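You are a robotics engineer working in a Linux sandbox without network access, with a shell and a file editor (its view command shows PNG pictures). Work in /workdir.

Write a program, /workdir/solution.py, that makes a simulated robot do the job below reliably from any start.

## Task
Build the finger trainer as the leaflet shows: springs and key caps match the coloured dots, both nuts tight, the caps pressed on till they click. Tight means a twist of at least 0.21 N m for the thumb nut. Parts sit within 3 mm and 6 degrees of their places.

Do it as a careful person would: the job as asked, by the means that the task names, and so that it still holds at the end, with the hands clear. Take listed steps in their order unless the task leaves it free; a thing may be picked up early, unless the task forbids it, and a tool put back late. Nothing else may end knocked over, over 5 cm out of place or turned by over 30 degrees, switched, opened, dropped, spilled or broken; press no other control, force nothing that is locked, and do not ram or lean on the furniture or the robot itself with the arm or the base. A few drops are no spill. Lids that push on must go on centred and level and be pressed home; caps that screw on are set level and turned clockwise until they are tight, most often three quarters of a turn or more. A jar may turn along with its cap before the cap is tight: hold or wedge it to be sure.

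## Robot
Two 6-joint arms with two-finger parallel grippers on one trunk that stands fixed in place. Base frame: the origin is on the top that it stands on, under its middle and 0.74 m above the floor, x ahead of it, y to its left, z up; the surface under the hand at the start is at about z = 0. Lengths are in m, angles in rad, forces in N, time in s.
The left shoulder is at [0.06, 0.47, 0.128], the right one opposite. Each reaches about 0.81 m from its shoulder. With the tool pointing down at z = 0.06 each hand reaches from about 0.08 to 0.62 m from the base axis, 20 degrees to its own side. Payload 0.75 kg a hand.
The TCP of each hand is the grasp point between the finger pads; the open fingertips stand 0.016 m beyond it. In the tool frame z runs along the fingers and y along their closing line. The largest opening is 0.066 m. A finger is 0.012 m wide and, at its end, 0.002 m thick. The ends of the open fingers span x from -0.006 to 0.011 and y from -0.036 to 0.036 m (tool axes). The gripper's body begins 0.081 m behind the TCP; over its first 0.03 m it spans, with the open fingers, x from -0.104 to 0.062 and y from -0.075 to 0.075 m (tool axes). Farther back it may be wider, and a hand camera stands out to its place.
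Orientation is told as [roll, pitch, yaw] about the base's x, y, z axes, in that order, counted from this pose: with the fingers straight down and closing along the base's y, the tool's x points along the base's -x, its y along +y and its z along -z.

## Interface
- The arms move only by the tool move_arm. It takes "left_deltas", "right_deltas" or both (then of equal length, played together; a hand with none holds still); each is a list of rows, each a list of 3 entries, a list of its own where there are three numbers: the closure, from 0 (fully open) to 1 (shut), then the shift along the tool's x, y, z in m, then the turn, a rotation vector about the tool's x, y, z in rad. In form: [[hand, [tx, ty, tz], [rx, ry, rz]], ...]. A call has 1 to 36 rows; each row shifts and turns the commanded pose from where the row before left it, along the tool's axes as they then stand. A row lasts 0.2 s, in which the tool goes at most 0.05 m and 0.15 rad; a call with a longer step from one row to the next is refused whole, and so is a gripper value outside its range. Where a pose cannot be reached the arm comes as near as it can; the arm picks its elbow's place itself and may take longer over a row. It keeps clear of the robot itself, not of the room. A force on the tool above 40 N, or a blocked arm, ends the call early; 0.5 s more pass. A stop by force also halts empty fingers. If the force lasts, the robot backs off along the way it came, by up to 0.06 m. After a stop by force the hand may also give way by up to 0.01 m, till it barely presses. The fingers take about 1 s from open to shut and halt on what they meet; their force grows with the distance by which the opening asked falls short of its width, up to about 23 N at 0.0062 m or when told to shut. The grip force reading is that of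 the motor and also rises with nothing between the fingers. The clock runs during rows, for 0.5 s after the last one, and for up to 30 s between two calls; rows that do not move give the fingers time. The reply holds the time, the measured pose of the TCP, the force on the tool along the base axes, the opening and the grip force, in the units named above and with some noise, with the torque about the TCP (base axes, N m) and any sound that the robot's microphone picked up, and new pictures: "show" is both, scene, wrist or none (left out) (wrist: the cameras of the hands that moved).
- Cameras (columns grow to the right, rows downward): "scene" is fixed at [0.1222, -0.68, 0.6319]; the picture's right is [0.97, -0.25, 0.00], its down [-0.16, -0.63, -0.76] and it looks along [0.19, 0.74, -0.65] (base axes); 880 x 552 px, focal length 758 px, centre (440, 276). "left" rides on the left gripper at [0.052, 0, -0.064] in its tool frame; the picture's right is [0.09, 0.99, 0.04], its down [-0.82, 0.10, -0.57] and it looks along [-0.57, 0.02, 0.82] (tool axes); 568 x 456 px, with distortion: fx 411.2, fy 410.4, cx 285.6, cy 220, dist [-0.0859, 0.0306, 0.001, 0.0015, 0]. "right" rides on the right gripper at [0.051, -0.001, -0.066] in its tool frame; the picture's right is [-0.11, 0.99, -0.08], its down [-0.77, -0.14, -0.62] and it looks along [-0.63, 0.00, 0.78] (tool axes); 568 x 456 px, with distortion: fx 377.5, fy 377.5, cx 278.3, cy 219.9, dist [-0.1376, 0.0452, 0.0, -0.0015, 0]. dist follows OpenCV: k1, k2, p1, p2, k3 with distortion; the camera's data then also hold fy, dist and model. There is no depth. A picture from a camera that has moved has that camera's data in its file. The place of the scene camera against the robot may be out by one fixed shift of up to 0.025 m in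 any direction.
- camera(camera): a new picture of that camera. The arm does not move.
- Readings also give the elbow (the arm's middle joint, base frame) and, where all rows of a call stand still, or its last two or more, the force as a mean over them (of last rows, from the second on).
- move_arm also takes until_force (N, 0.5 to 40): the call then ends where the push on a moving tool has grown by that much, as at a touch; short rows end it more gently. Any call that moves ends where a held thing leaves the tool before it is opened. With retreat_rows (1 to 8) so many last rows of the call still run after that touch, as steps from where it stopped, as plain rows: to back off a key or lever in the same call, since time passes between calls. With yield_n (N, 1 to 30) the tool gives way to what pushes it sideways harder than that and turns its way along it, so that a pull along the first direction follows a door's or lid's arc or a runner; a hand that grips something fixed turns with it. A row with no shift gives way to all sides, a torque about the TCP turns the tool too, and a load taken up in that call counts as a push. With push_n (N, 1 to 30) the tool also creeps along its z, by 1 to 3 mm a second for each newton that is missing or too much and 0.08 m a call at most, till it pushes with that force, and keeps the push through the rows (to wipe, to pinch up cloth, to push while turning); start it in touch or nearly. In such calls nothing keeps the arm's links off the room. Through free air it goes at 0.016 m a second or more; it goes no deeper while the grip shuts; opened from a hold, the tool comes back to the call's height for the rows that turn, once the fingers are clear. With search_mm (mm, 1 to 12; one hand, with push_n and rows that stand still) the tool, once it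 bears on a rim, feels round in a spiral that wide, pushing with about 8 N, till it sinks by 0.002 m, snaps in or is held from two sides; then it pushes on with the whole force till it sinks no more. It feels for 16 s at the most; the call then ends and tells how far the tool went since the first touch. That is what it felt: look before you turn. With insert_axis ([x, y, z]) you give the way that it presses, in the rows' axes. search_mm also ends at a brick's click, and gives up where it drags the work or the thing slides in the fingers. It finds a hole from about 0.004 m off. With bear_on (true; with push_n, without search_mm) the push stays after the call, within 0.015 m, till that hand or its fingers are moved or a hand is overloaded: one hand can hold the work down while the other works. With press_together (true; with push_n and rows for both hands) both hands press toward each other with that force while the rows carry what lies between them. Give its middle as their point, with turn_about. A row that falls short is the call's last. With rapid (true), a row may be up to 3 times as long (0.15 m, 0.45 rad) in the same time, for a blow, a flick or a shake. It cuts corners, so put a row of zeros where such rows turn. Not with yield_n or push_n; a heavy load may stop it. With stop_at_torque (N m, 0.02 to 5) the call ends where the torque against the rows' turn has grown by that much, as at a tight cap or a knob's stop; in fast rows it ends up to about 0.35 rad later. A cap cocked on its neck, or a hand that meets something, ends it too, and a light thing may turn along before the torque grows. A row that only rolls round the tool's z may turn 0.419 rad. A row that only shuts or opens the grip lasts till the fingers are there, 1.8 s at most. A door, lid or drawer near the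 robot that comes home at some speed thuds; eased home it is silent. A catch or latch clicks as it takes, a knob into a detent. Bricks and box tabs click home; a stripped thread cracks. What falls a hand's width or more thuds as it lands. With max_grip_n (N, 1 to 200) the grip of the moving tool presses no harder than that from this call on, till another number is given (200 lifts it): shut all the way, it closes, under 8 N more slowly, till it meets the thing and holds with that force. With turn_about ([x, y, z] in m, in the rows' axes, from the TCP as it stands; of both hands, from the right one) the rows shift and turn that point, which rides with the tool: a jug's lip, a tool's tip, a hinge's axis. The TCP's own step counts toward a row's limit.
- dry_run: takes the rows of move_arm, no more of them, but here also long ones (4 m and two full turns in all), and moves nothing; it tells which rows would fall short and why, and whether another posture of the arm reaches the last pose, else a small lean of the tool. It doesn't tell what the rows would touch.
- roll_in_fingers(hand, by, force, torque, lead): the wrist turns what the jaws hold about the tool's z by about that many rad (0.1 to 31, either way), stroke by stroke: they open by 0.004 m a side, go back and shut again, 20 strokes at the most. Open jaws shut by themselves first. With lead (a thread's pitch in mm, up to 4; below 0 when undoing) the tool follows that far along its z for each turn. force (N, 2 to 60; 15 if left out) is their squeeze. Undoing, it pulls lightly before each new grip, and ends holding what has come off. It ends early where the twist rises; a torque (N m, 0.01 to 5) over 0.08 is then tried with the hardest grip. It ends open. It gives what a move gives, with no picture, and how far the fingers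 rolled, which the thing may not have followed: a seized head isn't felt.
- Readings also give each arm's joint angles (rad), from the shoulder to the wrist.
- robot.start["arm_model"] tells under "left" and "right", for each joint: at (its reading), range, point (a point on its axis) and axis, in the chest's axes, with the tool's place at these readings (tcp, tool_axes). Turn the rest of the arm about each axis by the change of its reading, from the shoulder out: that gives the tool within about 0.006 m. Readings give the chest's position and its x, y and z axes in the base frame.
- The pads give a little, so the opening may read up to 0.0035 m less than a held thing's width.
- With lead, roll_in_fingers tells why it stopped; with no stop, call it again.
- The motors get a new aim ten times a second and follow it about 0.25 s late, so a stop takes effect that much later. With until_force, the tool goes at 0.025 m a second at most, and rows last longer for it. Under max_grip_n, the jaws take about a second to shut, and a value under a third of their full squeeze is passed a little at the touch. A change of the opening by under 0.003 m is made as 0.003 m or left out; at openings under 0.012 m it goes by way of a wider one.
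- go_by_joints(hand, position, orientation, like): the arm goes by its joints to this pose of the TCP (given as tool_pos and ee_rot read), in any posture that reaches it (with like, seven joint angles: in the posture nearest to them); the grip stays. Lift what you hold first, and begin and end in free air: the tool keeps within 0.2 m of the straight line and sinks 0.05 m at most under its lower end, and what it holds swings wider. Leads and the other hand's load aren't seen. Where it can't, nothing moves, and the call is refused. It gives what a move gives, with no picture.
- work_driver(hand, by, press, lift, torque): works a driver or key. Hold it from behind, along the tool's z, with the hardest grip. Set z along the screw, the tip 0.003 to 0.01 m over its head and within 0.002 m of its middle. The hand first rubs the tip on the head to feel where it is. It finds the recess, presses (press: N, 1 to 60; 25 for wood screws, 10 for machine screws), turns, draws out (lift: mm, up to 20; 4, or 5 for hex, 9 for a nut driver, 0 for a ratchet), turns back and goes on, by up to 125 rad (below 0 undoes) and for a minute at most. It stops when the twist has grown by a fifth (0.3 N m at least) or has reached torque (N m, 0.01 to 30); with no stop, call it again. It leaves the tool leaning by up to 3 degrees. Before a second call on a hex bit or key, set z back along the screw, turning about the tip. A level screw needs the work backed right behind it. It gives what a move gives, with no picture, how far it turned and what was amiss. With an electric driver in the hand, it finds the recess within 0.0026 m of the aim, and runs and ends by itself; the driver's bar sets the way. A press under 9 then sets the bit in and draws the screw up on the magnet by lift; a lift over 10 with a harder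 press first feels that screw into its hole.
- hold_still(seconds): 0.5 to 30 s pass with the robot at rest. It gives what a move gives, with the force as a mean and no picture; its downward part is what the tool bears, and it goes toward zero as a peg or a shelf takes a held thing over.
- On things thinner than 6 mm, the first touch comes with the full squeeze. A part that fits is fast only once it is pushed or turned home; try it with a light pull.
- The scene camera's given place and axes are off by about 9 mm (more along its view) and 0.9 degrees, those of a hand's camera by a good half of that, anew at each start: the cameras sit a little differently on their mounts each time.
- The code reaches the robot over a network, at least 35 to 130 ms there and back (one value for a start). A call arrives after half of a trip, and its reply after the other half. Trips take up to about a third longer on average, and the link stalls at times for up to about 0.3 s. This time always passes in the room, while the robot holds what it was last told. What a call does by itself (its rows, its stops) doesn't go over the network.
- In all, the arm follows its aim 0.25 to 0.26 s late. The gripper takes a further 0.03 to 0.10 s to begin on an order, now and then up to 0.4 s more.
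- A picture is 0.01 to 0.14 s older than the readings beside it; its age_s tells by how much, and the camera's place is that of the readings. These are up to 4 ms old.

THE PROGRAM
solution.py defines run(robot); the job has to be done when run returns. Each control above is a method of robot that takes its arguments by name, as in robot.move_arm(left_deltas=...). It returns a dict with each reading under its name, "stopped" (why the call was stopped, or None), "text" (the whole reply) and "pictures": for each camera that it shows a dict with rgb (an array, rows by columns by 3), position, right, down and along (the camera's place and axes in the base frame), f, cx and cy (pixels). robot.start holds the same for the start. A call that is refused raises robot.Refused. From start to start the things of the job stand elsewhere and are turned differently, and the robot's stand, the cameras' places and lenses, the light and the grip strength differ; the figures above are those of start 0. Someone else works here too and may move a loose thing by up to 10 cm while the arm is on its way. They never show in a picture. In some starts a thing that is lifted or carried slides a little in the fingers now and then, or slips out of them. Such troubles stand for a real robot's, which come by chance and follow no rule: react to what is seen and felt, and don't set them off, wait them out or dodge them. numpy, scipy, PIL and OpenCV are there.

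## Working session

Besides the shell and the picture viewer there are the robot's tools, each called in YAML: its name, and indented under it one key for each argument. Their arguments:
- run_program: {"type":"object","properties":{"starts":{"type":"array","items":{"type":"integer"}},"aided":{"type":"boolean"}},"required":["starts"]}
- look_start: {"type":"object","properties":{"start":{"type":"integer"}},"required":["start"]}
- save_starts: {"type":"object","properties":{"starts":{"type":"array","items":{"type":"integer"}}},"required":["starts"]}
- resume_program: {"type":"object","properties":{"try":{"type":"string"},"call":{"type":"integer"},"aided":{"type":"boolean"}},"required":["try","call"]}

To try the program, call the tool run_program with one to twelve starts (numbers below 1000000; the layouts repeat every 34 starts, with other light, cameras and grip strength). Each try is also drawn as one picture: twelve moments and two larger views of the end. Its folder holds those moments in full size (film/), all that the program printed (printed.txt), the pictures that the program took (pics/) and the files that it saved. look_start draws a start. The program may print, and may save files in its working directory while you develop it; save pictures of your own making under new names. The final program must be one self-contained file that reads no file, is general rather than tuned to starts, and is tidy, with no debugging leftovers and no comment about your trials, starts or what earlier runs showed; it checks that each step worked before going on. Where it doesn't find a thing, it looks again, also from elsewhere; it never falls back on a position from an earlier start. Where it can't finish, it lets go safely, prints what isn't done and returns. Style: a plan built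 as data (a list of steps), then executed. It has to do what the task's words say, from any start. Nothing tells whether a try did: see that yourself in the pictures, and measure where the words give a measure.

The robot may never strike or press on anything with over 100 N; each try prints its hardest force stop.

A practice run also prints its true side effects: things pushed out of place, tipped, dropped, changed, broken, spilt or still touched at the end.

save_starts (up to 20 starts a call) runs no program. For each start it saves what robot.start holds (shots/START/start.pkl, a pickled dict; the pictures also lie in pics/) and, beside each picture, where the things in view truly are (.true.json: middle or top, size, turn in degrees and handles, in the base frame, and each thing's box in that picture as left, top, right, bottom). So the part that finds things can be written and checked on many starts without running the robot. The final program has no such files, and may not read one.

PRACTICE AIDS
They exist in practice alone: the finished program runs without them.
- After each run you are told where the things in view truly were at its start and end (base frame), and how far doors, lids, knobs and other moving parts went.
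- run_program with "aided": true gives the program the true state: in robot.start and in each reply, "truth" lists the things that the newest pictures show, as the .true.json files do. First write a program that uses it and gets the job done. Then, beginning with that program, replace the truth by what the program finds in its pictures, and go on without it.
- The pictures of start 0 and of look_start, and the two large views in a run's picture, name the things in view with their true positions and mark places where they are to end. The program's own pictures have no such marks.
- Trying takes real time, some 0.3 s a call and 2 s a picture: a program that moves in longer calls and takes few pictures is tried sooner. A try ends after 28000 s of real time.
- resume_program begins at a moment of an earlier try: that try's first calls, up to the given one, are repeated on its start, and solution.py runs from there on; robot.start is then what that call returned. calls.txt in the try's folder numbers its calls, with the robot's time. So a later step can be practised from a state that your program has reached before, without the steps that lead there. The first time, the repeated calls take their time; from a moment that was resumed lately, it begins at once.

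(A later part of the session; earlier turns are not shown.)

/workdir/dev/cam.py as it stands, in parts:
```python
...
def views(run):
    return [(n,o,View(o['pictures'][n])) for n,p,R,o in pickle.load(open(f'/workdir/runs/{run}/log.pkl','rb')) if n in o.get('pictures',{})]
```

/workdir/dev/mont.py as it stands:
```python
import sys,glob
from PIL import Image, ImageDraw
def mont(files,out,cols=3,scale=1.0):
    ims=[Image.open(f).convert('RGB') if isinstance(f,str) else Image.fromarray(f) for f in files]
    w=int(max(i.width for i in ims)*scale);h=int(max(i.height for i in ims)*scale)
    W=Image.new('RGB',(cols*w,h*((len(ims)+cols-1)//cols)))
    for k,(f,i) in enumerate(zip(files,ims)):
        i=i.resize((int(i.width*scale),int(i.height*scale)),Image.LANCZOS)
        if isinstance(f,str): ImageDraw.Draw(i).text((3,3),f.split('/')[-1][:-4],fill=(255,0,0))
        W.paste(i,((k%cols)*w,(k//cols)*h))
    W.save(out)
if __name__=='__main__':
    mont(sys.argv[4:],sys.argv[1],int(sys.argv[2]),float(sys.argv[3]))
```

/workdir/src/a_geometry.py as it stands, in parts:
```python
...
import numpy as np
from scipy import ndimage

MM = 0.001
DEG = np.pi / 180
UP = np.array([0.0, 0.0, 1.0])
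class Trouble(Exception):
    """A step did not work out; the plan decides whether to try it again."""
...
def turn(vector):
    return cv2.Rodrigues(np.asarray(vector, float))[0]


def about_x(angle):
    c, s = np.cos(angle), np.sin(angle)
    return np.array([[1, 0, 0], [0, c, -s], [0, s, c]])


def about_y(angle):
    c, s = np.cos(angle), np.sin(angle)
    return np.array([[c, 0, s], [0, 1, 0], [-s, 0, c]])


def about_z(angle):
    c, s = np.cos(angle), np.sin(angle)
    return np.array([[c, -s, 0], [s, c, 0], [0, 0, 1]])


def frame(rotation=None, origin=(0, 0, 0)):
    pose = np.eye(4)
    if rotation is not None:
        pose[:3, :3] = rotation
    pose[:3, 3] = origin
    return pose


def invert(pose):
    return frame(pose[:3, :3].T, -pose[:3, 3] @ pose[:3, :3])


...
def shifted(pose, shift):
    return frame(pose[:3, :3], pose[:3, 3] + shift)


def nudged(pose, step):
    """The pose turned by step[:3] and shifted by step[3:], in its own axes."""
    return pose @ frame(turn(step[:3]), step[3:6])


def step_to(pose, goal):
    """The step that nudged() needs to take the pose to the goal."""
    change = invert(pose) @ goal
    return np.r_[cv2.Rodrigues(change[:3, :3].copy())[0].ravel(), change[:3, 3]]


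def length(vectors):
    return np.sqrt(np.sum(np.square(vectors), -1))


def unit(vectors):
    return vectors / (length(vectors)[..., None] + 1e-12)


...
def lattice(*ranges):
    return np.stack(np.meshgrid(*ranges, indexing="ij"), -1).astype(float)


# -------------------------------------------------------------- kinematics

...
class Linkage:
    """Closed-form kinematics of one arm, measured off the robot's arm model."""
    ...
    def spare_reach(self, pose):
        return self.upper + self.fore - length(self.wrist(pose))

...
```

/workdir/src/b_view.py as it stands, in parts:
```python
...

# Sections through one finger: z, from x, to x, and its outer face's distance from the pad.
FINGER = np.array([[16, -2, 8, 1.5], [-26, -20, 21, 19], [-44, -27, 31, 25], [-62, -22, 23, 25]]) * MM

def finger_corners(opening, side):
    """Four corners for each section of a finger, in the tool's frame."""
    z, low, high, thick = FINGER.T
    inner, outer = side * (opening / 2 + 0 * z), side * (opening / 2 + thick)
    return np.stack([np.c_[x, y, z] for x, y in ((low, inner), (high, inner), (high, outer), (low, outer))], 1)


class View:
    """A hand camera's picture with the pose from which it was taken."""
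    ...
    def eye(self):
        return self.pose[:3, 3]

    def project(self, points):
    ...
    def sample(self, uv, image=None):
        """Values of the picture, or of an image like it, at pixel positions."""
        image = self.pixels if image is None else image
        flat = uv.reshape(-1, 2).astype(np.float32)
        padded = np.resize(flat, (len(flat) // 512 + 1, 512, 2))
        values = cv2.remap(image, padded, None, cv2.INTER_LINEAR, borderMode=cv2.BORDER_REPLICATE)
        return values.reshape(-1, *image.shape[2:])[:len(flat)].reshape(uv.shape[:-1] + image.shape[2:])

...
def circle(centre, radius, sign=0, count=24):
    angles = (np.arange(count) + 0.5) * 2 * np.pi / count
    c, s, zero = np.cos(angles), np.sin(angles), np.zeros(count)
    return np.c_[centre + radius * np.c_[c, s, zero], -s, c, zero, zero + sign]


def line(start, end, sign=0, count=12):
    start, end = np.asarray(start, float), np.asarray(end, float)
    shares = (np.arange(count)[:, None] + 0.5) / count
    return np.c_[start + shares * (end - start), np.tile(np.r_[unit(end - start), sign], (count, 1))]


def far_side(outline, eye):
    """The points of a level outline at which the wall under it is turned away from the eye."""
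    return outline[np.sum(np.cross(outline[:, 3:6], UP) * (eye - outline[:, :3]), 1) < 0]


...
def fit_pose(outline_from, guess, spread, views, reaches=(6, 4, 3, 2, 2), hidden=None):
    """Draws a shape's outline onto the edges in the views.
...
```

```bash
cd /workdir && cat > src/c_arm.py <<'E'
# -------------------------------------------------------------------- arms

DOWN = np.diag([-1.0, 1.0, -1.0])
WIDEST = 0.066
STIFFNESS = np.array([43, 265, 227, 10.4, 37, 10.4])
FRICTION_LAG = np.array([2, 19, 6, 2.5, 4, 3]) * 1e-3


class Arm:
    """Moves one arm in true coordinates.

    The joints read with fixed offsets, which calibration finds. They also come to rest behind their
    command, by a lag for each direction that is learnt on the way and added to every command.
    """

    def __init__(self, robot, name):
        self.robot, self.name = robot, name
        self.linkage = Linkage(robot.start["arm_model"][name], np.array(robot.start["chest position"]))
        self.side = np.sign(self.linkage.shoulder[1])
        self.offsets = np.zeros(6)
        self.lags = {1: -FRICTION_LAG, -1: FRICTION_LAG}
        self.ways = np.ones(6)
        self.closure = 0.0
        self.take(robot.start)
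        self.given_mount = invert(self.read_pose) @ self.read_camera(robot.start["pictures"][name])
        self.mount = self.given_mount
        self.command, self.command_known = self.read_pose, False

    def take(self, reply):
        roll, pitch, yaw = reply[f"{self.name}_ee_rot"]
        self.read_pose = frame(about_z(yaw) @ about_y(pitch) @ about_x(roll) @ DOWN, reply[f"{self.name}_tool_pos"])
        self.read_joints = self.linkage.joints(self.read_pose)
        self.opening = reply[f"{self.name}_grip_width"]
        self.reply = reply

    @staticmethod
    def read_camera(picture):
        u, _, v = np.linalg.svd(np.c_[picture["right"], picture["down"], picture["along"]])
        return frame(u @ v, picture["position"])

    @property
    def joints(self):
        return self.read_joints + self.offsets

    @property
    def pose(self):
        return self.linkage.pose(self.joints)

    def bearing(self, point):
        way = point - self.linkage.shoulder
        return np.arctan2(way[1], way[0])

    def reaches(self, pose, spare=0.008):
        if self.linkage.spare_reach(pose) < spare:
            return False
        q = self.linkage.joints(pose) - self.offsets
        return bool(np.all((q > self.linkage.low + 0.06) & (q < self.linkage.high - 0.06))
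                    and q[4] > 0.3 and abs(q[3]) < 1.3)

    def within_reach(self, pose, spare=0.004):
        """The pose, drawn level toward the shoulder if it is too far away."""
        wrist = self.linkage.wrist(pose)
        limit = np.sqrt((self.linkage.upper + self.linkage.fore - spare) ** 2 - wrist[2] ** 2)
        return shifted(pose, np.r_[unit(wrist[:2]) * min(0, limit - length(wrist[:2])), 0])

    def lag(self, q):
        sag = np.array([0, 0.004 + 0.028 * np.sin(q[1] + self.linkage.crook), 0.003, 0, 0.002, 0])
        return sag + np.where(self.ways > 0, self.lags[1], self.lags[-1])

    def send(self, commands, **options):
        """Plays commanded poses, a row or more for each; tells whether all were played."""
        rows, last = [], self.command
        for command in commands:
            step = step_to(last, command)
            count = int(max(length(step[:3]) / 0.148, length(step[3:]) / 0.049)) + 1
            for i in range(count):
                shift = step[3:] / count @ turn(step[:3] * i / count)
                rows.append([float(self.closure), shift.tolist(), (step[:3] / count).tolist()])
            last = command
        for first in range(0, len(rows), 36):
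            wanted = options if first + 36 >= len(rows) else {}
            self.take(self.robot.move_arm(**{f"{self.name}_deltas": rows[first:first + 36]}, **wanted))
            if self.reply["stopped"]:
                self.lose_command()
                return False
        self.command = last
        return True

    def lose_command(self):
        self.command = self.linkage.pose(self.read_joints - self.lag(self.read_joints))
        self.command_known = False

    def regain_command(self):
        """In free air, makes the robot's commanded pose the one that is reckoned here."""
        r = self.command[:3, :3] @ DOWN
        angles = [np.arctan2(r[2, 1], r[2, 2]), -np.arcsin(r[2, 0]), np.arctan2(r[1, 0], r[0, 0])]
        try:
            self.take(self.robot.go_by_joints(hand=self.name, position=self.command[:3, 3].tolist(),
                                              orientation=[float(angle) for angle in angles],
                                              like=self.reply[f"{self.name}_joint angles"]))
        except self.robot.Refused:
            return
        self.lags = {1: -FRICTION_LAG, -1: FRICTION_LAG}
        self.command_known = True

    def follow(self, path, free=True, rest=0, **options):
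        """Goes through true joint positions. A free move also teaches the lags."""
        commands, last = [], self.joints
        for q in path:
            before = self.ways
            self.ways = np.where(np.abs(q - last) > 2e-4, np.sign(q - last), before)
            if not commands and np.any(self.ways[1:3] != before[1:3]):
                commands.append(self.linkage.pose(last - self.offsets - self.lag(last)))
            commands.append(self.linkage.pose(q - self.offsets - self.lag(q)))
            last = q
        done = self.send(commands + commands[-1:] * rest, **options)
        if done and free:
            for way, lag in self.lags.items():
                learnt = lag + 0.7 * (self.joints - last) * (self.ways == way)
                self.lags[way] = np.clip(learnt + way * FRICTION_LAG, -0.02, 0.02) - way * FRICTION_LAG
        return done

    def path(self, start, goal, stride):
        """Joint positions along a straight line, slower toward its ends."""
        q0, q1 = self.linkage.joints(start), self.linkage.joints(goal)
        turning = [self.linkage.pose(q0 + (q1 - q0) * share) for share in np.linspace(0, 1, 5)]
        angle = sum(length(step_to(a, b)[:3]) for a, b in zip(turning, turning[1:]))
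        shift = goal[:3, 3] - start[:3, 3]
        paces = np.r_[0.5, np.ones(int(max(length(shift) / stride, angle / 0.135))), 0.5]
        poses = [frame(self.linkage.pose(q0 + (q1 - q0) * share)[:3, :3], start[:3, 3] + shift * share)
                 for share in np.cumsum(paces) / paces.sum()]
        return [self.linkage.joints(self.within_reach(pose, 0.002)) for pose in poses]

    def go(self, *goals, stride=0.04, **options):
        poses = [self.pose] + [self.within_reach(goal, 0.002) for goal in goals]
        return self.follow([q for a, b in zip(poses, poses[1:]) for q in self.path(a, b, stride)], **options)

    def look(self, *goals, **options):
        """Goes through the poses, if there are any, and takes a picture."""
        if goals:
            self.go(*goals, rest=1, show="wrist", **options)
        pictures = self.reply.get("pictures") if goals else None
        picture = (pictures or self.robot.camera(camera=self.name)["pictures"])[self.name]
        read_joints = self.linkage.joints(self.read_camera(picture) @ invert(self.given_mount))
        view = View(picture, self.linkage.pose(read_joints + self.offsets) @ self.mount, self.mount, self.opening)
        view.arm, view.read_joints = self, read_joints
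        return view

    def viewpoint(self, target, height, outward=0.0, sideways=0.0, spin=0.0):
        """A tool pose from which the camera, that high above the target, has it in the middle of the picture.

        The line of sight leans away from the shoulder by outward, or by more if the arm is too short.
        Without spin the camera rides on the shoulder's side of the hand.
        """
        for lean in np.arange(outward, 60 * DEG, 4 * DEG):
            axes = (about_z(self.bearing(target)) @ about_y(-lean) @ about_x(sideways)
                    @ about_z(spin + np.pi / 2) @ about_x(np.pi))
            pose = frame(axes, target + axes[:, 2] * height / axes[2, 2]) @ invert(self.mount)
            if self.reaches(pose):
                break
        return self.within_reach(pose)

    def park(self):
        spot = np.array([0.26, 0.42 * self.side, 0.24])
        self.go(frame(about_z(self.bearing(spot)) @ DOWN, spot))


E
cat > src/d_base.py <<'E'
# ------------------------------------------------- the base and calibration

# The kit's drawing, at scale 1, in the base's frame: x along the dots, y toward the pegs, z up from its top.
DOTS = np.array([[32 * i, -12, 0] for i in range(-2, 3)]) * MM
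PEGS = np.array([[-64, 11, 0], [-32, 26, 0], [0, 32, 0], [32, 28, 0], [64, 18, 0]]) * MM
STUDS = np.array([[-108, 22, 0], [108, 22, 0]]) * MM
PEG_HEIGHT, STUD_HEIGHT, BASE_THICKNESS = 8.7 * MM, 58.8 * MM, 18.3 * MM
BASE_HALF = np.array([124.6, 54.55]) * MM

# Lean away from the shoulder, lean to the side and spin of the line of sight (degrees), and its height.
CALIBRATION_LOOKS = [(40, -25, 10, 0.20), (15, -15, 90, 0.23), (-5, 0, 160, 0.21), (25, 10, 150, 0.24),
                     (40, 25, -10, 0.19), (15, 15, -90, 0.21), (20, -15, -150, 0.21), (0, 0, -160, 0.27)]


def base_outline(scale, eye):
    x, y, z, corner = *BASE_HALF, -1.8 * MM, 16 * MM
    rim = [line((corner - x, -y, z), (x - corner, -y, z), count=30), line((x, corner - y, z), (x, y - corner, z)),
           line((x - corner, y, z), (corner - x, y, z), count=30), line((-x, y - corner, z), (-x, corner - y, z))]
    stud_tops = [circle(stud + STUD_HEIGHT * UP, 3.05 * MM) for stud in STUDS]
    outline = np.concatenate([circle(dot, 6.4 * MM, 1) for dot in DOTS]
                             + [circle(peg + PEG_HEIGHT * UP, 4.05 * MM, 1, 16) for peg in PEGS]
                             + [far_side(np.concatenate(rim + stud_tops), eye / scale)])
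    outline[:, :3] *= scale
    return outline


def peaks(score, least, distance):
    """Indices of the local maxima, the highest first."""
    found = np.argwhere((score == ndimage.maximum_filter(score, distance)) & (score > least))
    return found[np.argsort(-score[tuple(found.T)])]


def white_rings(view, height):
    """Places on a level plane at which the picture shows a thin bright ring, as around each coloured dot."""
    cell = 0.7 * MM
    middle = view.eye + view.pose[:3, 2] * (height - view.eye[2]) / view.pose[2, 2]
    plane = middle + lattice(np.arange(-0.22, 0.22, cell), np.arange(-0.22, 0.22, cell), [0])[:, :, 0]
    image = view.sample(view.project(plane), view.pixels.min(2))

    def beside(radius, angle):
        return np.roll(image, np.round(radius * MM / cell * np.r_[np.cos(angle), np.sin(angle)]).astype(int), (0, 1))

    contrast = [np.max([beside(radius, angle) for radius in (4.9, 5.6, 6.3)], 0)
                - np.maximum(beside(2.5, angle), beside(8.8, angle)) for angle in np.arange(12) * np.pi / 6]
    return plane[tuple(peaks(np.sort(contrast, 0)[:4].mean(0), 15, 21)[:30].T)]


def find_base(view, height):
    """The base's pose and scale as one picture shows them if its top is at that height, or None."""
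    rings, fits = white_rings(view, height), []
    for first, last in itertools.permutations(rings, 2):
        scale = length(last - first) / length(DOTS[-1] - DOTS[0])
        if 0.75 < scale < 1.3 and length(np.linspace(first, last, 5)[:, None] - rings).min(1).max() < 4 * MM:
            rotation = about_z(np.arctan2(*(last - first)[1::-1]))
            guess = frame(rotation, first - rotation @ DOTS[0] * scale)
            fit = fit_pose(functools.partial(base_outline, scale), guess, [0.06] * 3 + [0.005] * 3, [view],
                           (8, 8, 6, 6, 4, 3, 2, 2))
            fits.append((fit, scale))
    return max((found for found in fits if found[0].support > 0.65), key=lambda found: found[0].support, default=None)


def calibrate(arms, sightings):
    """Sets the arms' joint offsets and camera mounts so that all sightings agree; gives the base's pose and scale."""
    _, first, first_scale = sightings[0]
    start = np.r_[first.pose[:2, 3], 0.023, np.arctan2(first.pose[1, 0], first.pose[0, 0]), first_scale, np.zeros(24)]
    spread = np.r_[1, 1, 0.006, 1, 1, np.tile(np.r_[np.array([1, 0.7, 1, 2.5, 1.5, 2.5, 0.35, 0.35, 0.35]) * DEG, [0.005] * 3], 2)]
    noise = np.diag([0.003] * 3 + [0.0003] * 3) ** 2

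    def unpack(x):
        settings = {arm: (own[:6], nudged(arm.given_mount, own[6:])) for arm, own in zip(arms, x[5:].reshape(2, 12))}
        return frame(about_z(x[3]), x[:3]), x[4], settings

    def misfits(x):
        base, scale, settings = unpack(x)
        errors = [(x - start) / spread]
        for (view, fit, own_scale), weight in zip(sightings, weights):
            offsets, mount = settings[view.arm]
            seen = invert(view.pose) @ fit.pose
            seen[:3, 3] *= scale / own_scale
            errors.append(step_to(base, view.arm.linkage.pose(view.read_joints + offsets) @ mount @ seen) @ weight)
        return np.concatenate(errors)

    weights = [np.linalg.cholesky(np.linalg.inv(np.linalg.inv(fit.information) + noise)) for _, fit, _ in sightings]
    result = optimize.least_squares(misfits, start, loss="soft_l1", f_scale=3, x_scale=np.minimum(spread, 0.02), max_nfev=12)
    base, scale, settings = unpack(result.x)
    log('cal', len(sightings), (result.x[:5] * 1e3).round(1), np.sqrt((result.fun[29:].reshape(-1, 6) ** 2).mean(0)))  # DEV
    for arm in arms:
        arm.offsets, arm.mount = settings[arm]
    return base, scale


def calibrate_on_base(arms):
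    """Shows the base to each hand camera from all round; gives its pose, its scale and the views."""
    sightings, base = [], None
    for arm in arms:
        known = [] if base is None else [base[:3, 3]]
        for spot in known + [np.array([x, y, 0.023]) for x in (0.28, 0.38, 0.2) for y in (0, -0.1, 0.1)]:
            view = arm.look(arm.viewpoint(spot, 0.28, 25 * DEG))
            if found := find_base(view, spot[2]):
                sightings.append((view, *found))
                break
        else:
            raise Trouble(f"the {arm.name} camera does not find the base")
        for outward, sideways, spin, height in CALIBRATION_LOOKS:
            base, scale = calibrate(arms, sightings)
            view = arm.look(arm.viewpoint(base[:3, 3], height, outward * DEG, -arm.side * sideways * DEG,
                                          -arm.side * spin * DEG))
            if found := find_base(view, base[2, 3]):
                sightings.append((view, *found))
            log('  look', arm.name, found and (round(found[0].support, 2), found[0].points))  # DEV
        base, scale = calibrate(arms, sightings)
        for i, y in enumerate((0.05, 0.18, 0.31)):
            for x in (0.24, 0.33, 0.42, 0.50)[::-1 if i % 2 else 1]:
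                arm.look(frame(about_z(-np.pi / 2 + 0.1 * arm.side) @ about_x(np.pi), (x, y * arm.side, 0.255)) @ invert(arm.mount))
        arm.park()
    return base, scale


E
cat > src/z_main.py <<'E'
def run(robot):
    arms = [Arm(robot, name) for name in ("left", "right")]
    for arm in arms:
        arm.regain_command()
    arms[1].park()
    calibrate_on_base(arms)
E
sed -i 's/^from scipy import ndimage/from scipy import ndimage, optimize/' src/a_geometry.py
cat > dev/tail.py <<'E'


import pickle as _pk, traceback as _tb, time as _tm
np.set_printoptions(suppress=True, linewidth=220, precision=2)
_REC = []
def log(*a):
    with open('log.txt', 'a') as f: print('[%d %.0f]' % (len(_REC) - 1, _REC[-1][2].get('clock', -1) if _REC and isinstance(_REC[-1][2], dict) else 0), *a, file=f)
def _slim(o):
    o = dict(o); o['pictures'] = {c: {k: (cv2.imencode('.png', np.asarray(v, np.uint8))[1] if k == 'rgb' else v) for k, v in p.items()} for c, p in (o.get('pictures') or {}).items()}
    return o
class _Recorder:
    def __init__(s, r): s._r = r; s.start = r.start; s.Refused = r.Refused; _REC.append(('start', {}, _slim(r.start)))
    def __getattr__(s, n):
        def call(**kw):
            try: o = getattr(s._r, n)(**kw)
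            except s.Refused as e: _REC.append((n, kw, str(e))); log('REFUSED', n, e); raise
            _REC.append((n, kw, _slim(o)))
            if o.get('stopped'): log('STOPPED', o['stopped'])
            for l in o['text'].splitlines():
                if 'sound' in l or 'heard' in l: log('SOUND', l)
            return o
        return call
_run = run
def run(robot):
    try: _run(_Recorder(robot))
    except Exception: log(_tb.format_exc()); print(_tb.format_exc()[-600:])
    finally: log('cpu', _tm.process_time()); _pk.dump(_REC, open('rec.pkl', 'wb'))
E
cat > build.sh <<'E'
#!/bin/bash
# usage: build.sh [final | MAIN.py]
cd /workdir
if [ "$1" = final ]; then cat src/*.py | grep -v '# DEV$' > solution.py
else cat src/[a-y]_*.py ${1:-src/z_main.py} dev/tail.py > solution.py; fi
python -m py_compile solution.py && wc -l solution.py
E
chmod +x build.sh; ./build.sh
cat > dev/load.py <<'E'
import glob,sys,pickle,time
sys.path.insert(0,'/workdir/dev')
QUIET=[False]
def log(*a):
    if not QUIET[0]: print(*a)
for _f in sorted(glob.glob('/workdir/src/[a-z]_*.py')): exec(compile(open(_f).read(),_f,'exec'))
from mont import mont
np.set_printoptions(suppress=True,linewidth=200,precision=2)
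def fat(o):
    o=dict(o);o['pictures']={c:{**p,'rgb':cv2.imdecode(p['rgb'],1)} for c,p in o['pictures'].items()};return o
def rec(run): return pickle.load(open(f'/workdir/runs/{run}/rec.pkl','rb'))
class Fake:
    class Refused(Exception): pass
    def __init__(s,start): s.start=start;s.o=start
    def camera(s,camera): return s.o
def view_of(arm,o):
    arm.robot.o=o
    if arm.name+'_ee_rot' in o: arm.take(o)
    return arm.look()
E
cat > dev/t1.py <<'E'
from load import *
for r in (12,16,13):
    rb=Fake(pickle.load(open(f'/workdir/shots/{r}/start.pkl','rb')));arms=[Arm(rb,n) for n in('left','right')];S=[];ims=[]
    t=time.time()
    for k,(n,p,R,o) in enumerate(pickle.load(open(f'/workdir/runs/006_start{r}/log.pkl','rb'))):
        if n not in o.get('pictures',{}) or k%2: continue
        v=view_of(arms[n=='right'],o);f=find_base(v,.023);print(f and (round(f[0].support,2)),end=' ')
        if f:S.append((v,*f))
        ims.append((v.pixels+(1-v.free[...,None])*np.array([80,0,0])).clip(0,255).astype(np.uint8))
    print(time.time()-t);t=time.time();b,s=calibrate(arms,S);print(time.time()-t,[t for t in pickle.load(open(f'/workdir/runs/006_start{r}/log.pkl','rb'))[3][3]['truth'] if 'base' in t['name']])
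    for a in arms:
        print(np.degrees(a.offsets),step_to(a.given_mount,a.mount)*1e3)
        if r==12:
          for o,sd,sp,h in CALIBRATION_LOOKS:
            P=a.viewpoint(b[:3,3],h,o*DEG,-a.side*sd*DEG,-a.side*sp*DEG);print(a.reaches(P),P[:3,3],np.degrees(a.linkage.joints(P)).round())
    if r==12: I=[]
    I+=[ims[0],ims[-1]]
mont(I,'/workdir/view/a.png',3,.6)
E
cd dev; python t1.py
```

```text
610 solution.py
0.99 None 0.9 0.99 0.92 1.0 0.99 None 0.99 0.99 None 0.98 1.0 0.94 0.95 0.98 0.97 0.98 0.98 0.99 0.94 None None 1.0 1.0 None 3.4303598403930664
cal 20 [  265.     52.6    24.  -1415.8  1083.8] [3.25 2.5  4.22 2.39 2.09 2.31]
0.3298628330230713 [{'name': 'trainer base', 'centre': [0.269, 0.055, 0.048], 'size': [0.269, 0.118, 0.083], 'yaw': -82.0, 'tilt': 0, 'foot_top_z': [0.006, 0.089]}]
[-0.17 -0.05  0.27  1.24  0.78  0.39] [ 0.1   0.01  0.74  0.83  1.32 -1.2 ]
True [0.13 0.13 0.16] [-91.   8.  97.  24.  92. -35.]
True [0.22 0.07 0.18] [-91.  18.  92.  54.  89.  49.]
True [0.27 0.04 0.15] [-69.   7. 103.  18.  40. 149.]
False [0.19 0.35 0.23] [ 64. -59. 171. -79. 119. -92.]
True [0.29 0.19 0.15] [-40.   8.  98. -19.  86.  39.]
True [0.27 0.1  0.16] [-39.  22.  89. -50.  92. -43.]
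False [0.08 0.23 0.19] [-130.  -50.  173.  107.   61.   89.]
True [0.26 0.04 0.21] [ -56.    1.  100.  -27.   48. -135.]
[ 0.63  0.15  0.15 -0.97 -0.38 -0.9 ] [-0.97  0.37 -1.56 -0.08  2.97  2.37]
True [ 0.14 -0.03  0.16] [ 90.  25.  71. -23.  96.  27.]
True [0.21 0.03 0.18] [ 91.  37.  60. -53.  95. -62.]
True [0.27 0.06 0.15] [  73.   25.   76.  -19.   50. -150.]
False [ 0.22 -0.25  0.22] [ 42. -50. 169. 148.  33.  56.]
True [ 0.3  -0.08  0.16] [ 49.  26.  71.  23.  94. -31.]
True [0.28 0.01 0.16] [47. 39. 60. 53. 93. 55.]
False [ 0.1  -0.14  0.19] [  96.  -22.  162. -152.   52.  -53.]
True [0.27 0.06 0.21] [ 63.  19.  76.  20.  52. 145.]
1.0 None None 0.96 0.99 1.0 0.99 None 0.98 0.99 0.99 0.99 0.99 0.99 0.98 0.94 0.98 0.99 0.99 None 1.0 1.0 0.99 0.99 0.99 0.99 3.47727370262146
cal 22 [  305.9   -16.     23.  -1581.1   910.9] [9.9  3.99 2.82 5.88 8.52 5.37]
0.3177328109741211 [{'name': 'trainer base', 'centre': [0.304, -0.009, 0.04], 'size': [0.231, 0.102, 0.071], 'yaw': -88.0, 'tilt': 0, 'foot_top_z': [0.004, 0.075]}]
[ 0.06 -0.27 -0.04 -0.84  0.78 -0.11] [-2.07  0.28 -0.23  0.85  4.66 -0.1 ]
[-0.78  0.4   0.7  -1.94  0.25 -0.08] [ 0.67  1.09  0.33  2.53 -1.76  1.12]
0.87 0.87 0.99 0.98 0.98 0.99 1.0 0.99 1.0 0.99 0.99 0.99 0.99 0.98 0.93 0.94 0.99 0.98 0.99 0.99 0.98 0.99 0.98 0.99 0.96 0.99 3.436760663986206
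cal 26 [ 243.2   38.    20.5 1377.6 1026.9] [2.83 2.66 0.76 3.64 2.09 1.86]
0.38041114807128906 [{'name': 'trainer base', 'centre': [0.245, 0.036, 0.041], 'size': [0.258, 0.113, 0.079], 'yaw': 80.0, 'tilt': 0, 'foot_top_z': [0.002, 0.081]}]
[-0.41  0.01 -0.06  1.25 -0.47 -0.53] [ 2.12  2.33  0.08  3.98 -5.49 -2.75]
[-0.42 -0.21  0.39  0.17  1.12  0.24] [ 2.49 -0.47  0.34 -2.37 -4.01 -6.18]
```

View /workdir/view/a.png

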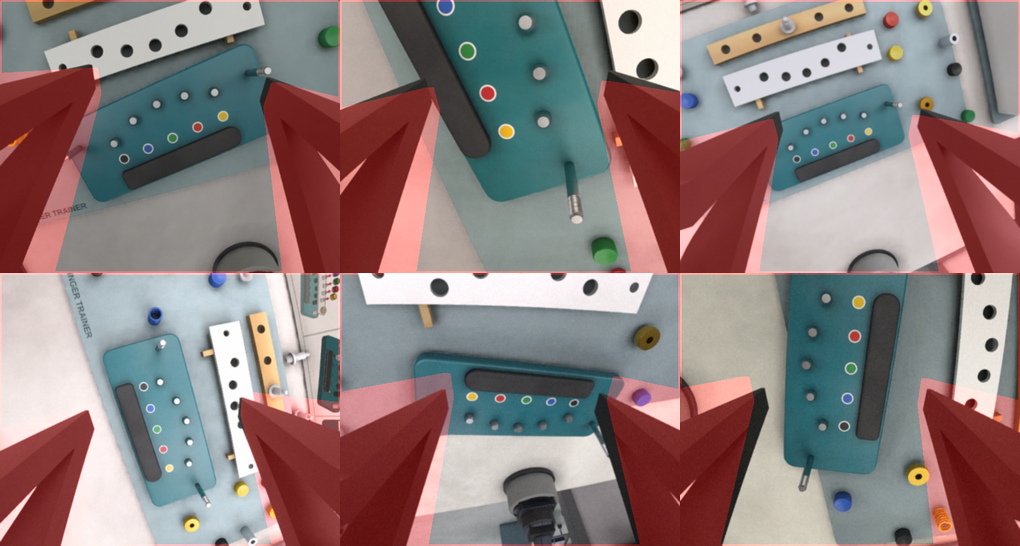

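```bash
cd /workdir && python - <<'E'
import re
def sub(f,a,b):
    s=open(f).read();assert a in s,(f,a);open(f,'w').write(s.replace(a,b))
open('dev/ed.py','w').write('''def sub(f,a,b):
    f='/workdir/src/'+[x for x in __import__('os').listdir('/workdir/src') if x.startswith(f)][0] if '/' not in f else f
    s=open(f).read();assert s.count(a)==1,(f,s.count(a),a);open(f,'w').write(s.replace(a,b))
''')
sub('src/a_geometry.py','from scipy import ndimage, optimize','from scipy import ndimage')
sub('src/a_geometry.py','''# -------------------------------------------------------------- kinematics''','''def least_misfit(misfits, x, rounds=8):
    """Gauss-Newton steps on misfits that are given in standard deviations; outliers count for less."""
    for _ in range(rounds):
        errors = misfits(x)
        slopes = np.array([misfits(x + step) - errors for step in 1e-4 * np.eye(len(x))]) / 1e-4
        weighted = slopes / np.sqrt(1 + (errors / 3) ** 2)
        x = x - np.linalg.solve(weighted @ slopes.T, weighted @ errors)
    return x


# -------------------------------------------------------------- kinematics''')
sub('src/a_geometry.py','''    change = invert(pose) @ goal
    return np.r_[cv2.Rodrigues(change[:3, :3].copy())[0].ravel(), change[:3, 3]]''','''    change = invert(pose) @ goal
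    return np.r_[Rotation.from_matrix(change[:3, :3]).as_rotvec(), change[:3, 3]]''')
sub('src/a_geometry.py','from scipy import ndimage','from scipy import ndimage\nfrom scipy.spatial.transform import Rotation')
sub('src/d_base.py','''    result = optimize.least_squares(misfits, start, loss="soft_l1", f_scale=3, x_scale=np.minimum(spread, 0.02), max_nfev=12)
    base, scale, settings = unpack(result.x)
    log('cal', len(sightings), (result.x[:5] * 1e3).round(1), np.sqrt((result.fun[29:].reshape(-1, 6) ** 2).mean(0)))  # DEV''','''    best = least_misfit(misfits, start)
    base, scale, settings = unpack(best)
    log('cal', len(sightings), (best[:5] * 1e3).round(1), np.sqrt((misfits(best)[29:].reshape(-1, 6) ** 2).mean(0)))  # DEV''')
sub('src/d_base.py','(25, 10, 150, 0.24)','(25, 10, 125, 0.24)')
sub('src/d_base.py','(20, -15, -150, 0.21), (0, 0, -160, 0.27)','(20, -15, -125, 0.21), (0, 0, -160, 0.27)')
sub('src/d_base.py','''            view = arm.look(arm.viewpoint(base[:3, 3], height, outward * DEG, -arm.side * sideways * DEG,
                                          -arm.side * spin * DEG))
''','''            pose = arm.viewpoint(base[:3, 3], height, outward * DEG, -arm.side * sideways * DEG, -arm.side * spin * DEG)
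            if not arm.reaches(pose):
                log('  skipped')  # DEV
                continue
            view = arm.look(pose)
''')
sub('src/c_arm.py','''            if self.reaches(pose):
                break''','''            if self.linkage.spare_reach(pose) > 0.01:
                break''')
sub('src/b_view.py','''# Sections through one finger: z, from x, to x, and its outer face's distance from the pad.
FINGER = np.array([[16, -2, 8, 1.5], [-26, -20, 21, 19], [-44, -27, 31, 25], [-62, -22, 23, 25]]) * MM''','''# Sections through one finger: z, from x, to x, and how far its inner and outer faces lie behind the pad.
FINGER = np.array([[16, -2, 8.5, 0, 1.5], [-26, -20, 21, 2.5, 22], [-44, -28, 31, 4, 28], [-62, -22, 23, 4, 28]]) * MM''')
sub('src/b_view.py','''    z, low, high, thick = FINGER.T
    inner, outer = side * (opening / 2 + 0 * z), side * (opening / 2 + thick)''','''    z, low, high = FINGER.T[:3]
    inner, outer = side * (opening / 2 + FINGER.T[3:])''')
E
cd dev; python t1.py
```

```text
0.99 None 0.9 0.99 0.92 1.0 0.99 None 0.98 0.99 None 0.98 1.0 0.95 0.95 0.98 0.97 0.98 0.98 0.99 0.95 None None 1.0 1.0 None 3.3505094051361084
cal 20 [  264.2    56.     25.3 -1426.1  1076.9] [0.63 0.41 0.22 0.63 0.51 0.57]
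0.4148268699645996 [{'name': 'trainer base', 'centre': [0.269, 0.055, 0.048], 'size': [0.269, 0.118, 0.083], 'yaw': -82.0, 'tilt': 0, 'foot_top_z': [0.006, 0.089]}]
[-0.36  0.03  0.27  1.59  1.21  1.12] [ 1.91  2.13  1.89  1.5   2.82 -1.9 ]
True [0.13 0.13 0.16] [-91.   8.  98.  24.  92. -35.]
True [0.22 0.08 0.18] [-91.  17.  93.  54.  89.  49.]
True [0.27 0.04 0.15] [-68.   7. 103.  18.  40. 149.]
True [0.27 0.14 0.19] [-70. -17. 130.  55.  30.  76.]
True [0.28 0.2  0.15] [-40.   7.  99. -19.  86.  39.]
True [0.27 0.1  0.16] [-39.  21.  89. -50.  91. -43.]
True [0.2  0.08 0.16] [-60.  -7. 121. -40.  34. -84.]
True [0.26 0.05 0.21] [ -56.    1.  100.  -27.   49. -135.]
[ 1.21 -0.25  0.47 -1.49 -1.08 -0.9 ] [ 0.28 -5.59 -4.9   1.71  3.15  5.2 ]
True [ 0.14 -0.03  0.17] [ 90.  25.  70. -23.  96.  27.]
True [0.21 0.03 0.18] [ 91.  38.  57. -53.  96. -63.]
True [0.27 0.07 0.16] [  74.   26.   74.  -19.   52. -150.]
True [ 0.27 -0.03  0.19] [ 75.   2. 108. -49.  35. -82.]
True [ 0.3  -0.08  0.16] [ 48.  27.  69.  23.  95. -31.]
True [0.28 0.01 0.16] [47. 39. 60. 54. 93. 56.]
True [0.21 0.03 0.16] [ 67.  10. 102.  35.  32.  91.]
True [0.26 0.06 0.22] [ 64.  19.  75.  19.  52. 146.]
1.0 None None 0.96 0.99 1.0 0.99 None 0.98 0.99 0.99 0.99 0.99 0.98 0.97 0.94 0.98 0.99 0.99 None 0.99 1.0 0.99 0.99 0.99 0.99 3.259058952331543
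cal 22 [  297.1   -10.     20.6 -1523.8   929.2] [1.06 0.8  0.27 0.79 0.54 0.93]
0.45468974113464355 [{'name': 'trainer base', 'centre': [0.304, -0.009, 0.04], 'size': [0.231, 0.102, 0.071], 'yaw': -88.0, 'tilt': 0, 'foot_top_z': [0.004, 0.075]}]
[ 1.15 -0.38 -0.05 -2.69  2.57 -2.79] [-3.81  3.84  1.63 -3.82  3.57 -1.05]
[ 1.8   0.4   0.1  -4.07  0.43 -0.5 ] [ 5.3   1.82  1.01  2.02 -1.5  -1.48]
0.87 0.87 0.99 0.98 0.98 0.99 1.0 0.99 1.0 1.0 0.99 0.99 0.99 0.98 0.93 0.94 0.99 0.97 0.99 0.99 0.98 0.99 0.98 0.99 0.95 0.99 3.198474407196045
cal 26 [ 244.7   34.5   18.7 1376.5 1034. ] [0.83 0.45 0.23 0.77 0.67 0.66]
0.5398499965667725 [{'name': 'trainer base', 'centre': [0.245, 0.036, 0.041], 'size': [0.258, 0.113, 0.079], 'yaw': 80.0, 'tilt': 0, 'foot_top_z': [0.002, 0.081]}]
[-1.28  0.61 -0.29  2.22 -1.06 -1.22] [-7.68  1.85  0.33  3.54 -6.35 -8.27]
[-0.81  0.14  0.46  0.31  1.23 -0.2 ] [ 3.    2.47  1.87 -3.92 -2.58 -9.69]
```

```bash
cd /workdir && ./build.sh
```

```text
624 solution.py
```

run_program:
  starts: [0,3]
  aided: true

```text
start 0: the program ran to its end; ended at 135 s after 49 calls; force stops 0; side effects: none; picture: runs/009_start0/film.png
truly, at the start (base frame, m): trainer base middle [0.271, -0.05, 0.048], turned -92.0 degrees; black spring middle [0.353, -0.26, 0.025], turned 111.0 degrees; plunger middle [0.467, 0.108, 0.031], turned 160.0 degrees; blue spring middle [0.312, 0.181, 0.025], turned 39.0 degrees; plunger middle [0.456, -0.007, 0.034], turned -92.0 degrees; green spring middle [0.275, 0.237, 0.009], turned -8.0 degrees; plunger middle [0.455, -0.057, 0.034], turned 47.0 degrees; red spring middle [0.273, 0.101, 0.025], turned 144.0 degrees; plunger middle [0.487, -0.126, 0.031], turned 69.0 degrees; yellow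 spring middle [0.355, 0.206, 0.025], turned 135.0 degrees; plunger middle [0.487, -0.185, 0.031], turned 53.0 degrees; guide plate middle [0.382, -0.055, 0.025], turned 81.0 degrees; spacer middle [0.365, 0.17, 0.027], turned 88.0 degrees; spacer middle [0.359, 0.131, 0.027], turned 85.0 degrees; black key cap middle [0.212, -0.286, 0.017], turned -162.0 degrees; blue key cap middle [0.308, -0.335, 0.011], turned 154.0 degrees
truly, at the end (base frame, m): trainer base middle [0.271, -0.05, 0.048], turned -92.0 degrees; black spring middle [0.353, -0.26, 0.025], turned 111.0 degrees; plunger middle [0.487, -0.185, 0.031], turned 53.0 degrees; guide plate middle [0.382, -0.055, 0.025], turned 81.0 degrees; black key cap middle [0.212, -0.286, 0.017], turned -162.0 degrees; blue key cap middle [0.308, -0.335, 0.011], turned 154.0 degrees; green key cap middle [0.309, -0.211, 0.017], turned 114.0 degrees; red key cap middle [0.235, -0.212, 0.017], turned 162.0 degrees; yellow key cap middle [0.353, -0.294, 0.017], turned -93.0 degrees; thumb nut middle [0.469, -0.314, 0.017], turned -26.0 degrees; muscle stimulator middle [0.306, -0.417, 0.057], turned -2.0 degrees; green lead middle [0.424, -0.542, 0.014]; electrotherapy board middle [0.433, -0.511, 0.005], turned -2.0 degrees; yellow lead middle [0.435, -0.547, 0.013]; black lead middle [0.43, -0.581, 0.013]; red lead middle [0.425, -0.619, 0.014]

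start 3: the program ran to its end; ended at 131 s after 49 calls; force stops 0; side effects: none; picture: runs/009_start3/film.png
truly, at the start (base frame, m): trainer base middle [0.278, 0.004, 0.051], turned -93.0 degrees; black spring middle [0.298, 0.169, 0.026], turned -63.0 degrees; plunger middle [0.498, 0.218, 0.033], turned -30.0 degrees; blue spring middle [0.336, -0.231, 0.026], turned -140.0 degrees; plunger middle [0.528, 0.063, 0.024], turned -92.0 degrees; green spring middle [0.294, 0.272, 0.026], turned -99.0 degrees; plunger middle [0.509, -0.006, 0.033], turned -26.0 degrees; red spring middle [0.268, 0.22, 0.026], turned -51.0 degrees; plunger middle [0.471, -0.059, 0.036], turned 165.0 degrees; yellow spring middle [0.413, 0.259, 0.026], turned -22.0 degrees; plunger middle [0.469, -0.112, 0.036], turned -93.0 degrees; guide plate middle [0.405, -0.004, 0.026], turned 83.0 degrees; spacer middle [0.32, 0.244, 0.029], turned -75.0 degrees; spacer middle [0.389, 0.167, 0.029], turned -30.0 degrees; black key cap middle [0.382, -0.232, 0.018], turned 13.0 degrees; blue key cap middle [0.259, -0.157, 0.018], turned -56.0 degrees
truly, at the end (base frame, m): trainer base middle [0.278, 0.004, 0.051], turned -93.0 degrees; black spring middle [0.298, 0.169, 0.026], turned -63.0 degrees; plunger middle [0.498, 0.218, 0.033], turned -30.0 degrees; blue spring middle [0.336, -0.231, 0.026], turned -140.0 degrees; plunger middle [0.528, 0.063, 0.024], turned -92.0 degrees; green spring middle [0.294, 0.272, 0.026], turned -99.0 degrees; plunger middle [0.509, -0.006, 0.033], turned -26.0 degrees; red spring middle [0.268, 0.22, 0.026], turned -51.0 degrees; plunger middle [0.471, -0.059, 0.036], turned 165.0 degrees; yellow spring middle [0.413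, 0.259, 0.026], turned -22.0 degrees; plunger middle [0.469, -0.112, 0.036], turned -93.0 degrees; guide plate middle [0.405, -0.004, 0.026], turned 83.0 degrees; spacer middle [0.32, 0.244, 0.029], turned -75.0 degrees; spacer middle [0.389, 0.167, 0.029], turned -30.0 degrees; black key cap middle [0.382, -0.232, 0.018], turned 13.0 degrees; blue key cap middle [0.259, -0.157, 0.018], turned -56.0 degrees
```

```bash
cd /workdir; cat runs/008_start0/log.txt; tail -3 runs/008_start3/log.txt
```

```text
cat: runs/008_start0/log.txt: No such file or directory
tail: cannot open 'runs/008_start3/log.txt' for reading: No such file or directory
```

```bash
cd /workdir && grep -v '^\[.*cal [0-9]* .*xx' runs/009_start0/log.txt | awk 'NR<4||/look|skip|cpu/||NR>33' | cut -c1-110; tail -2 runs/009_start3/log.txt; python dev/mont.py view/a.png 4 0.75 $(ls runs/009_start3/pics/*left.png | tail -12)
```

```text
[4 7] cal 1 [  262.8   -59.5    23.  -1643.5   995.8] [0.07 0.01 0.   0.   0.   0.01]
[5 10]   look left (np.float64(0.96), 278)
[5 10] cal 2 [  266.3   -57.4    25.5 -1615.9   979.4] [0.72 0.24 0.16 0.11 0.02 0.09]
[6 14]   look left (np.float64(0.99), 251)
[7 17]   look left (np.float64(0.99), 267)
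[8 20]   look left (np.float64(1.0), 279)
[9 25]   look left (np.float64(0.98), 296)
[10 29]   look left (np.float64(1.0), 268)
[11 32]   look left (np.float64(0.99), 263)
[12 34]   look left (np.float64(0.98), 300)
[28 74]   look right (np.float64(0.97), 278)
[29 78]   look right (np.float64(0.98), 260)
[30 82]   look right (np.float64(0.99), 274)
[31 85]   look right (np.float64(1.0), 280)
[32 91]   look right (np.float64(1.0), 296)
[33 95]   look right (np.float64(1.0), 255)
[34 98]   look right (np.float64(0.99), 278)
[35 101]   look right (np.float64(0.99), 308)
[35 101] cal 18 [  269.1   -50.9    28.4 -1608.5   991.2] [1.16 0.49 0.32 0.6  0.49 0.44]
[49 135] cpu 8.058824243
[35 98] cal 18 [  278.8     4.1    29.2 -1620.3  1055.5] [0.78 0.6  0.44 0.76 0.37 0.43]
[49 131] cpu 7.919194314
```

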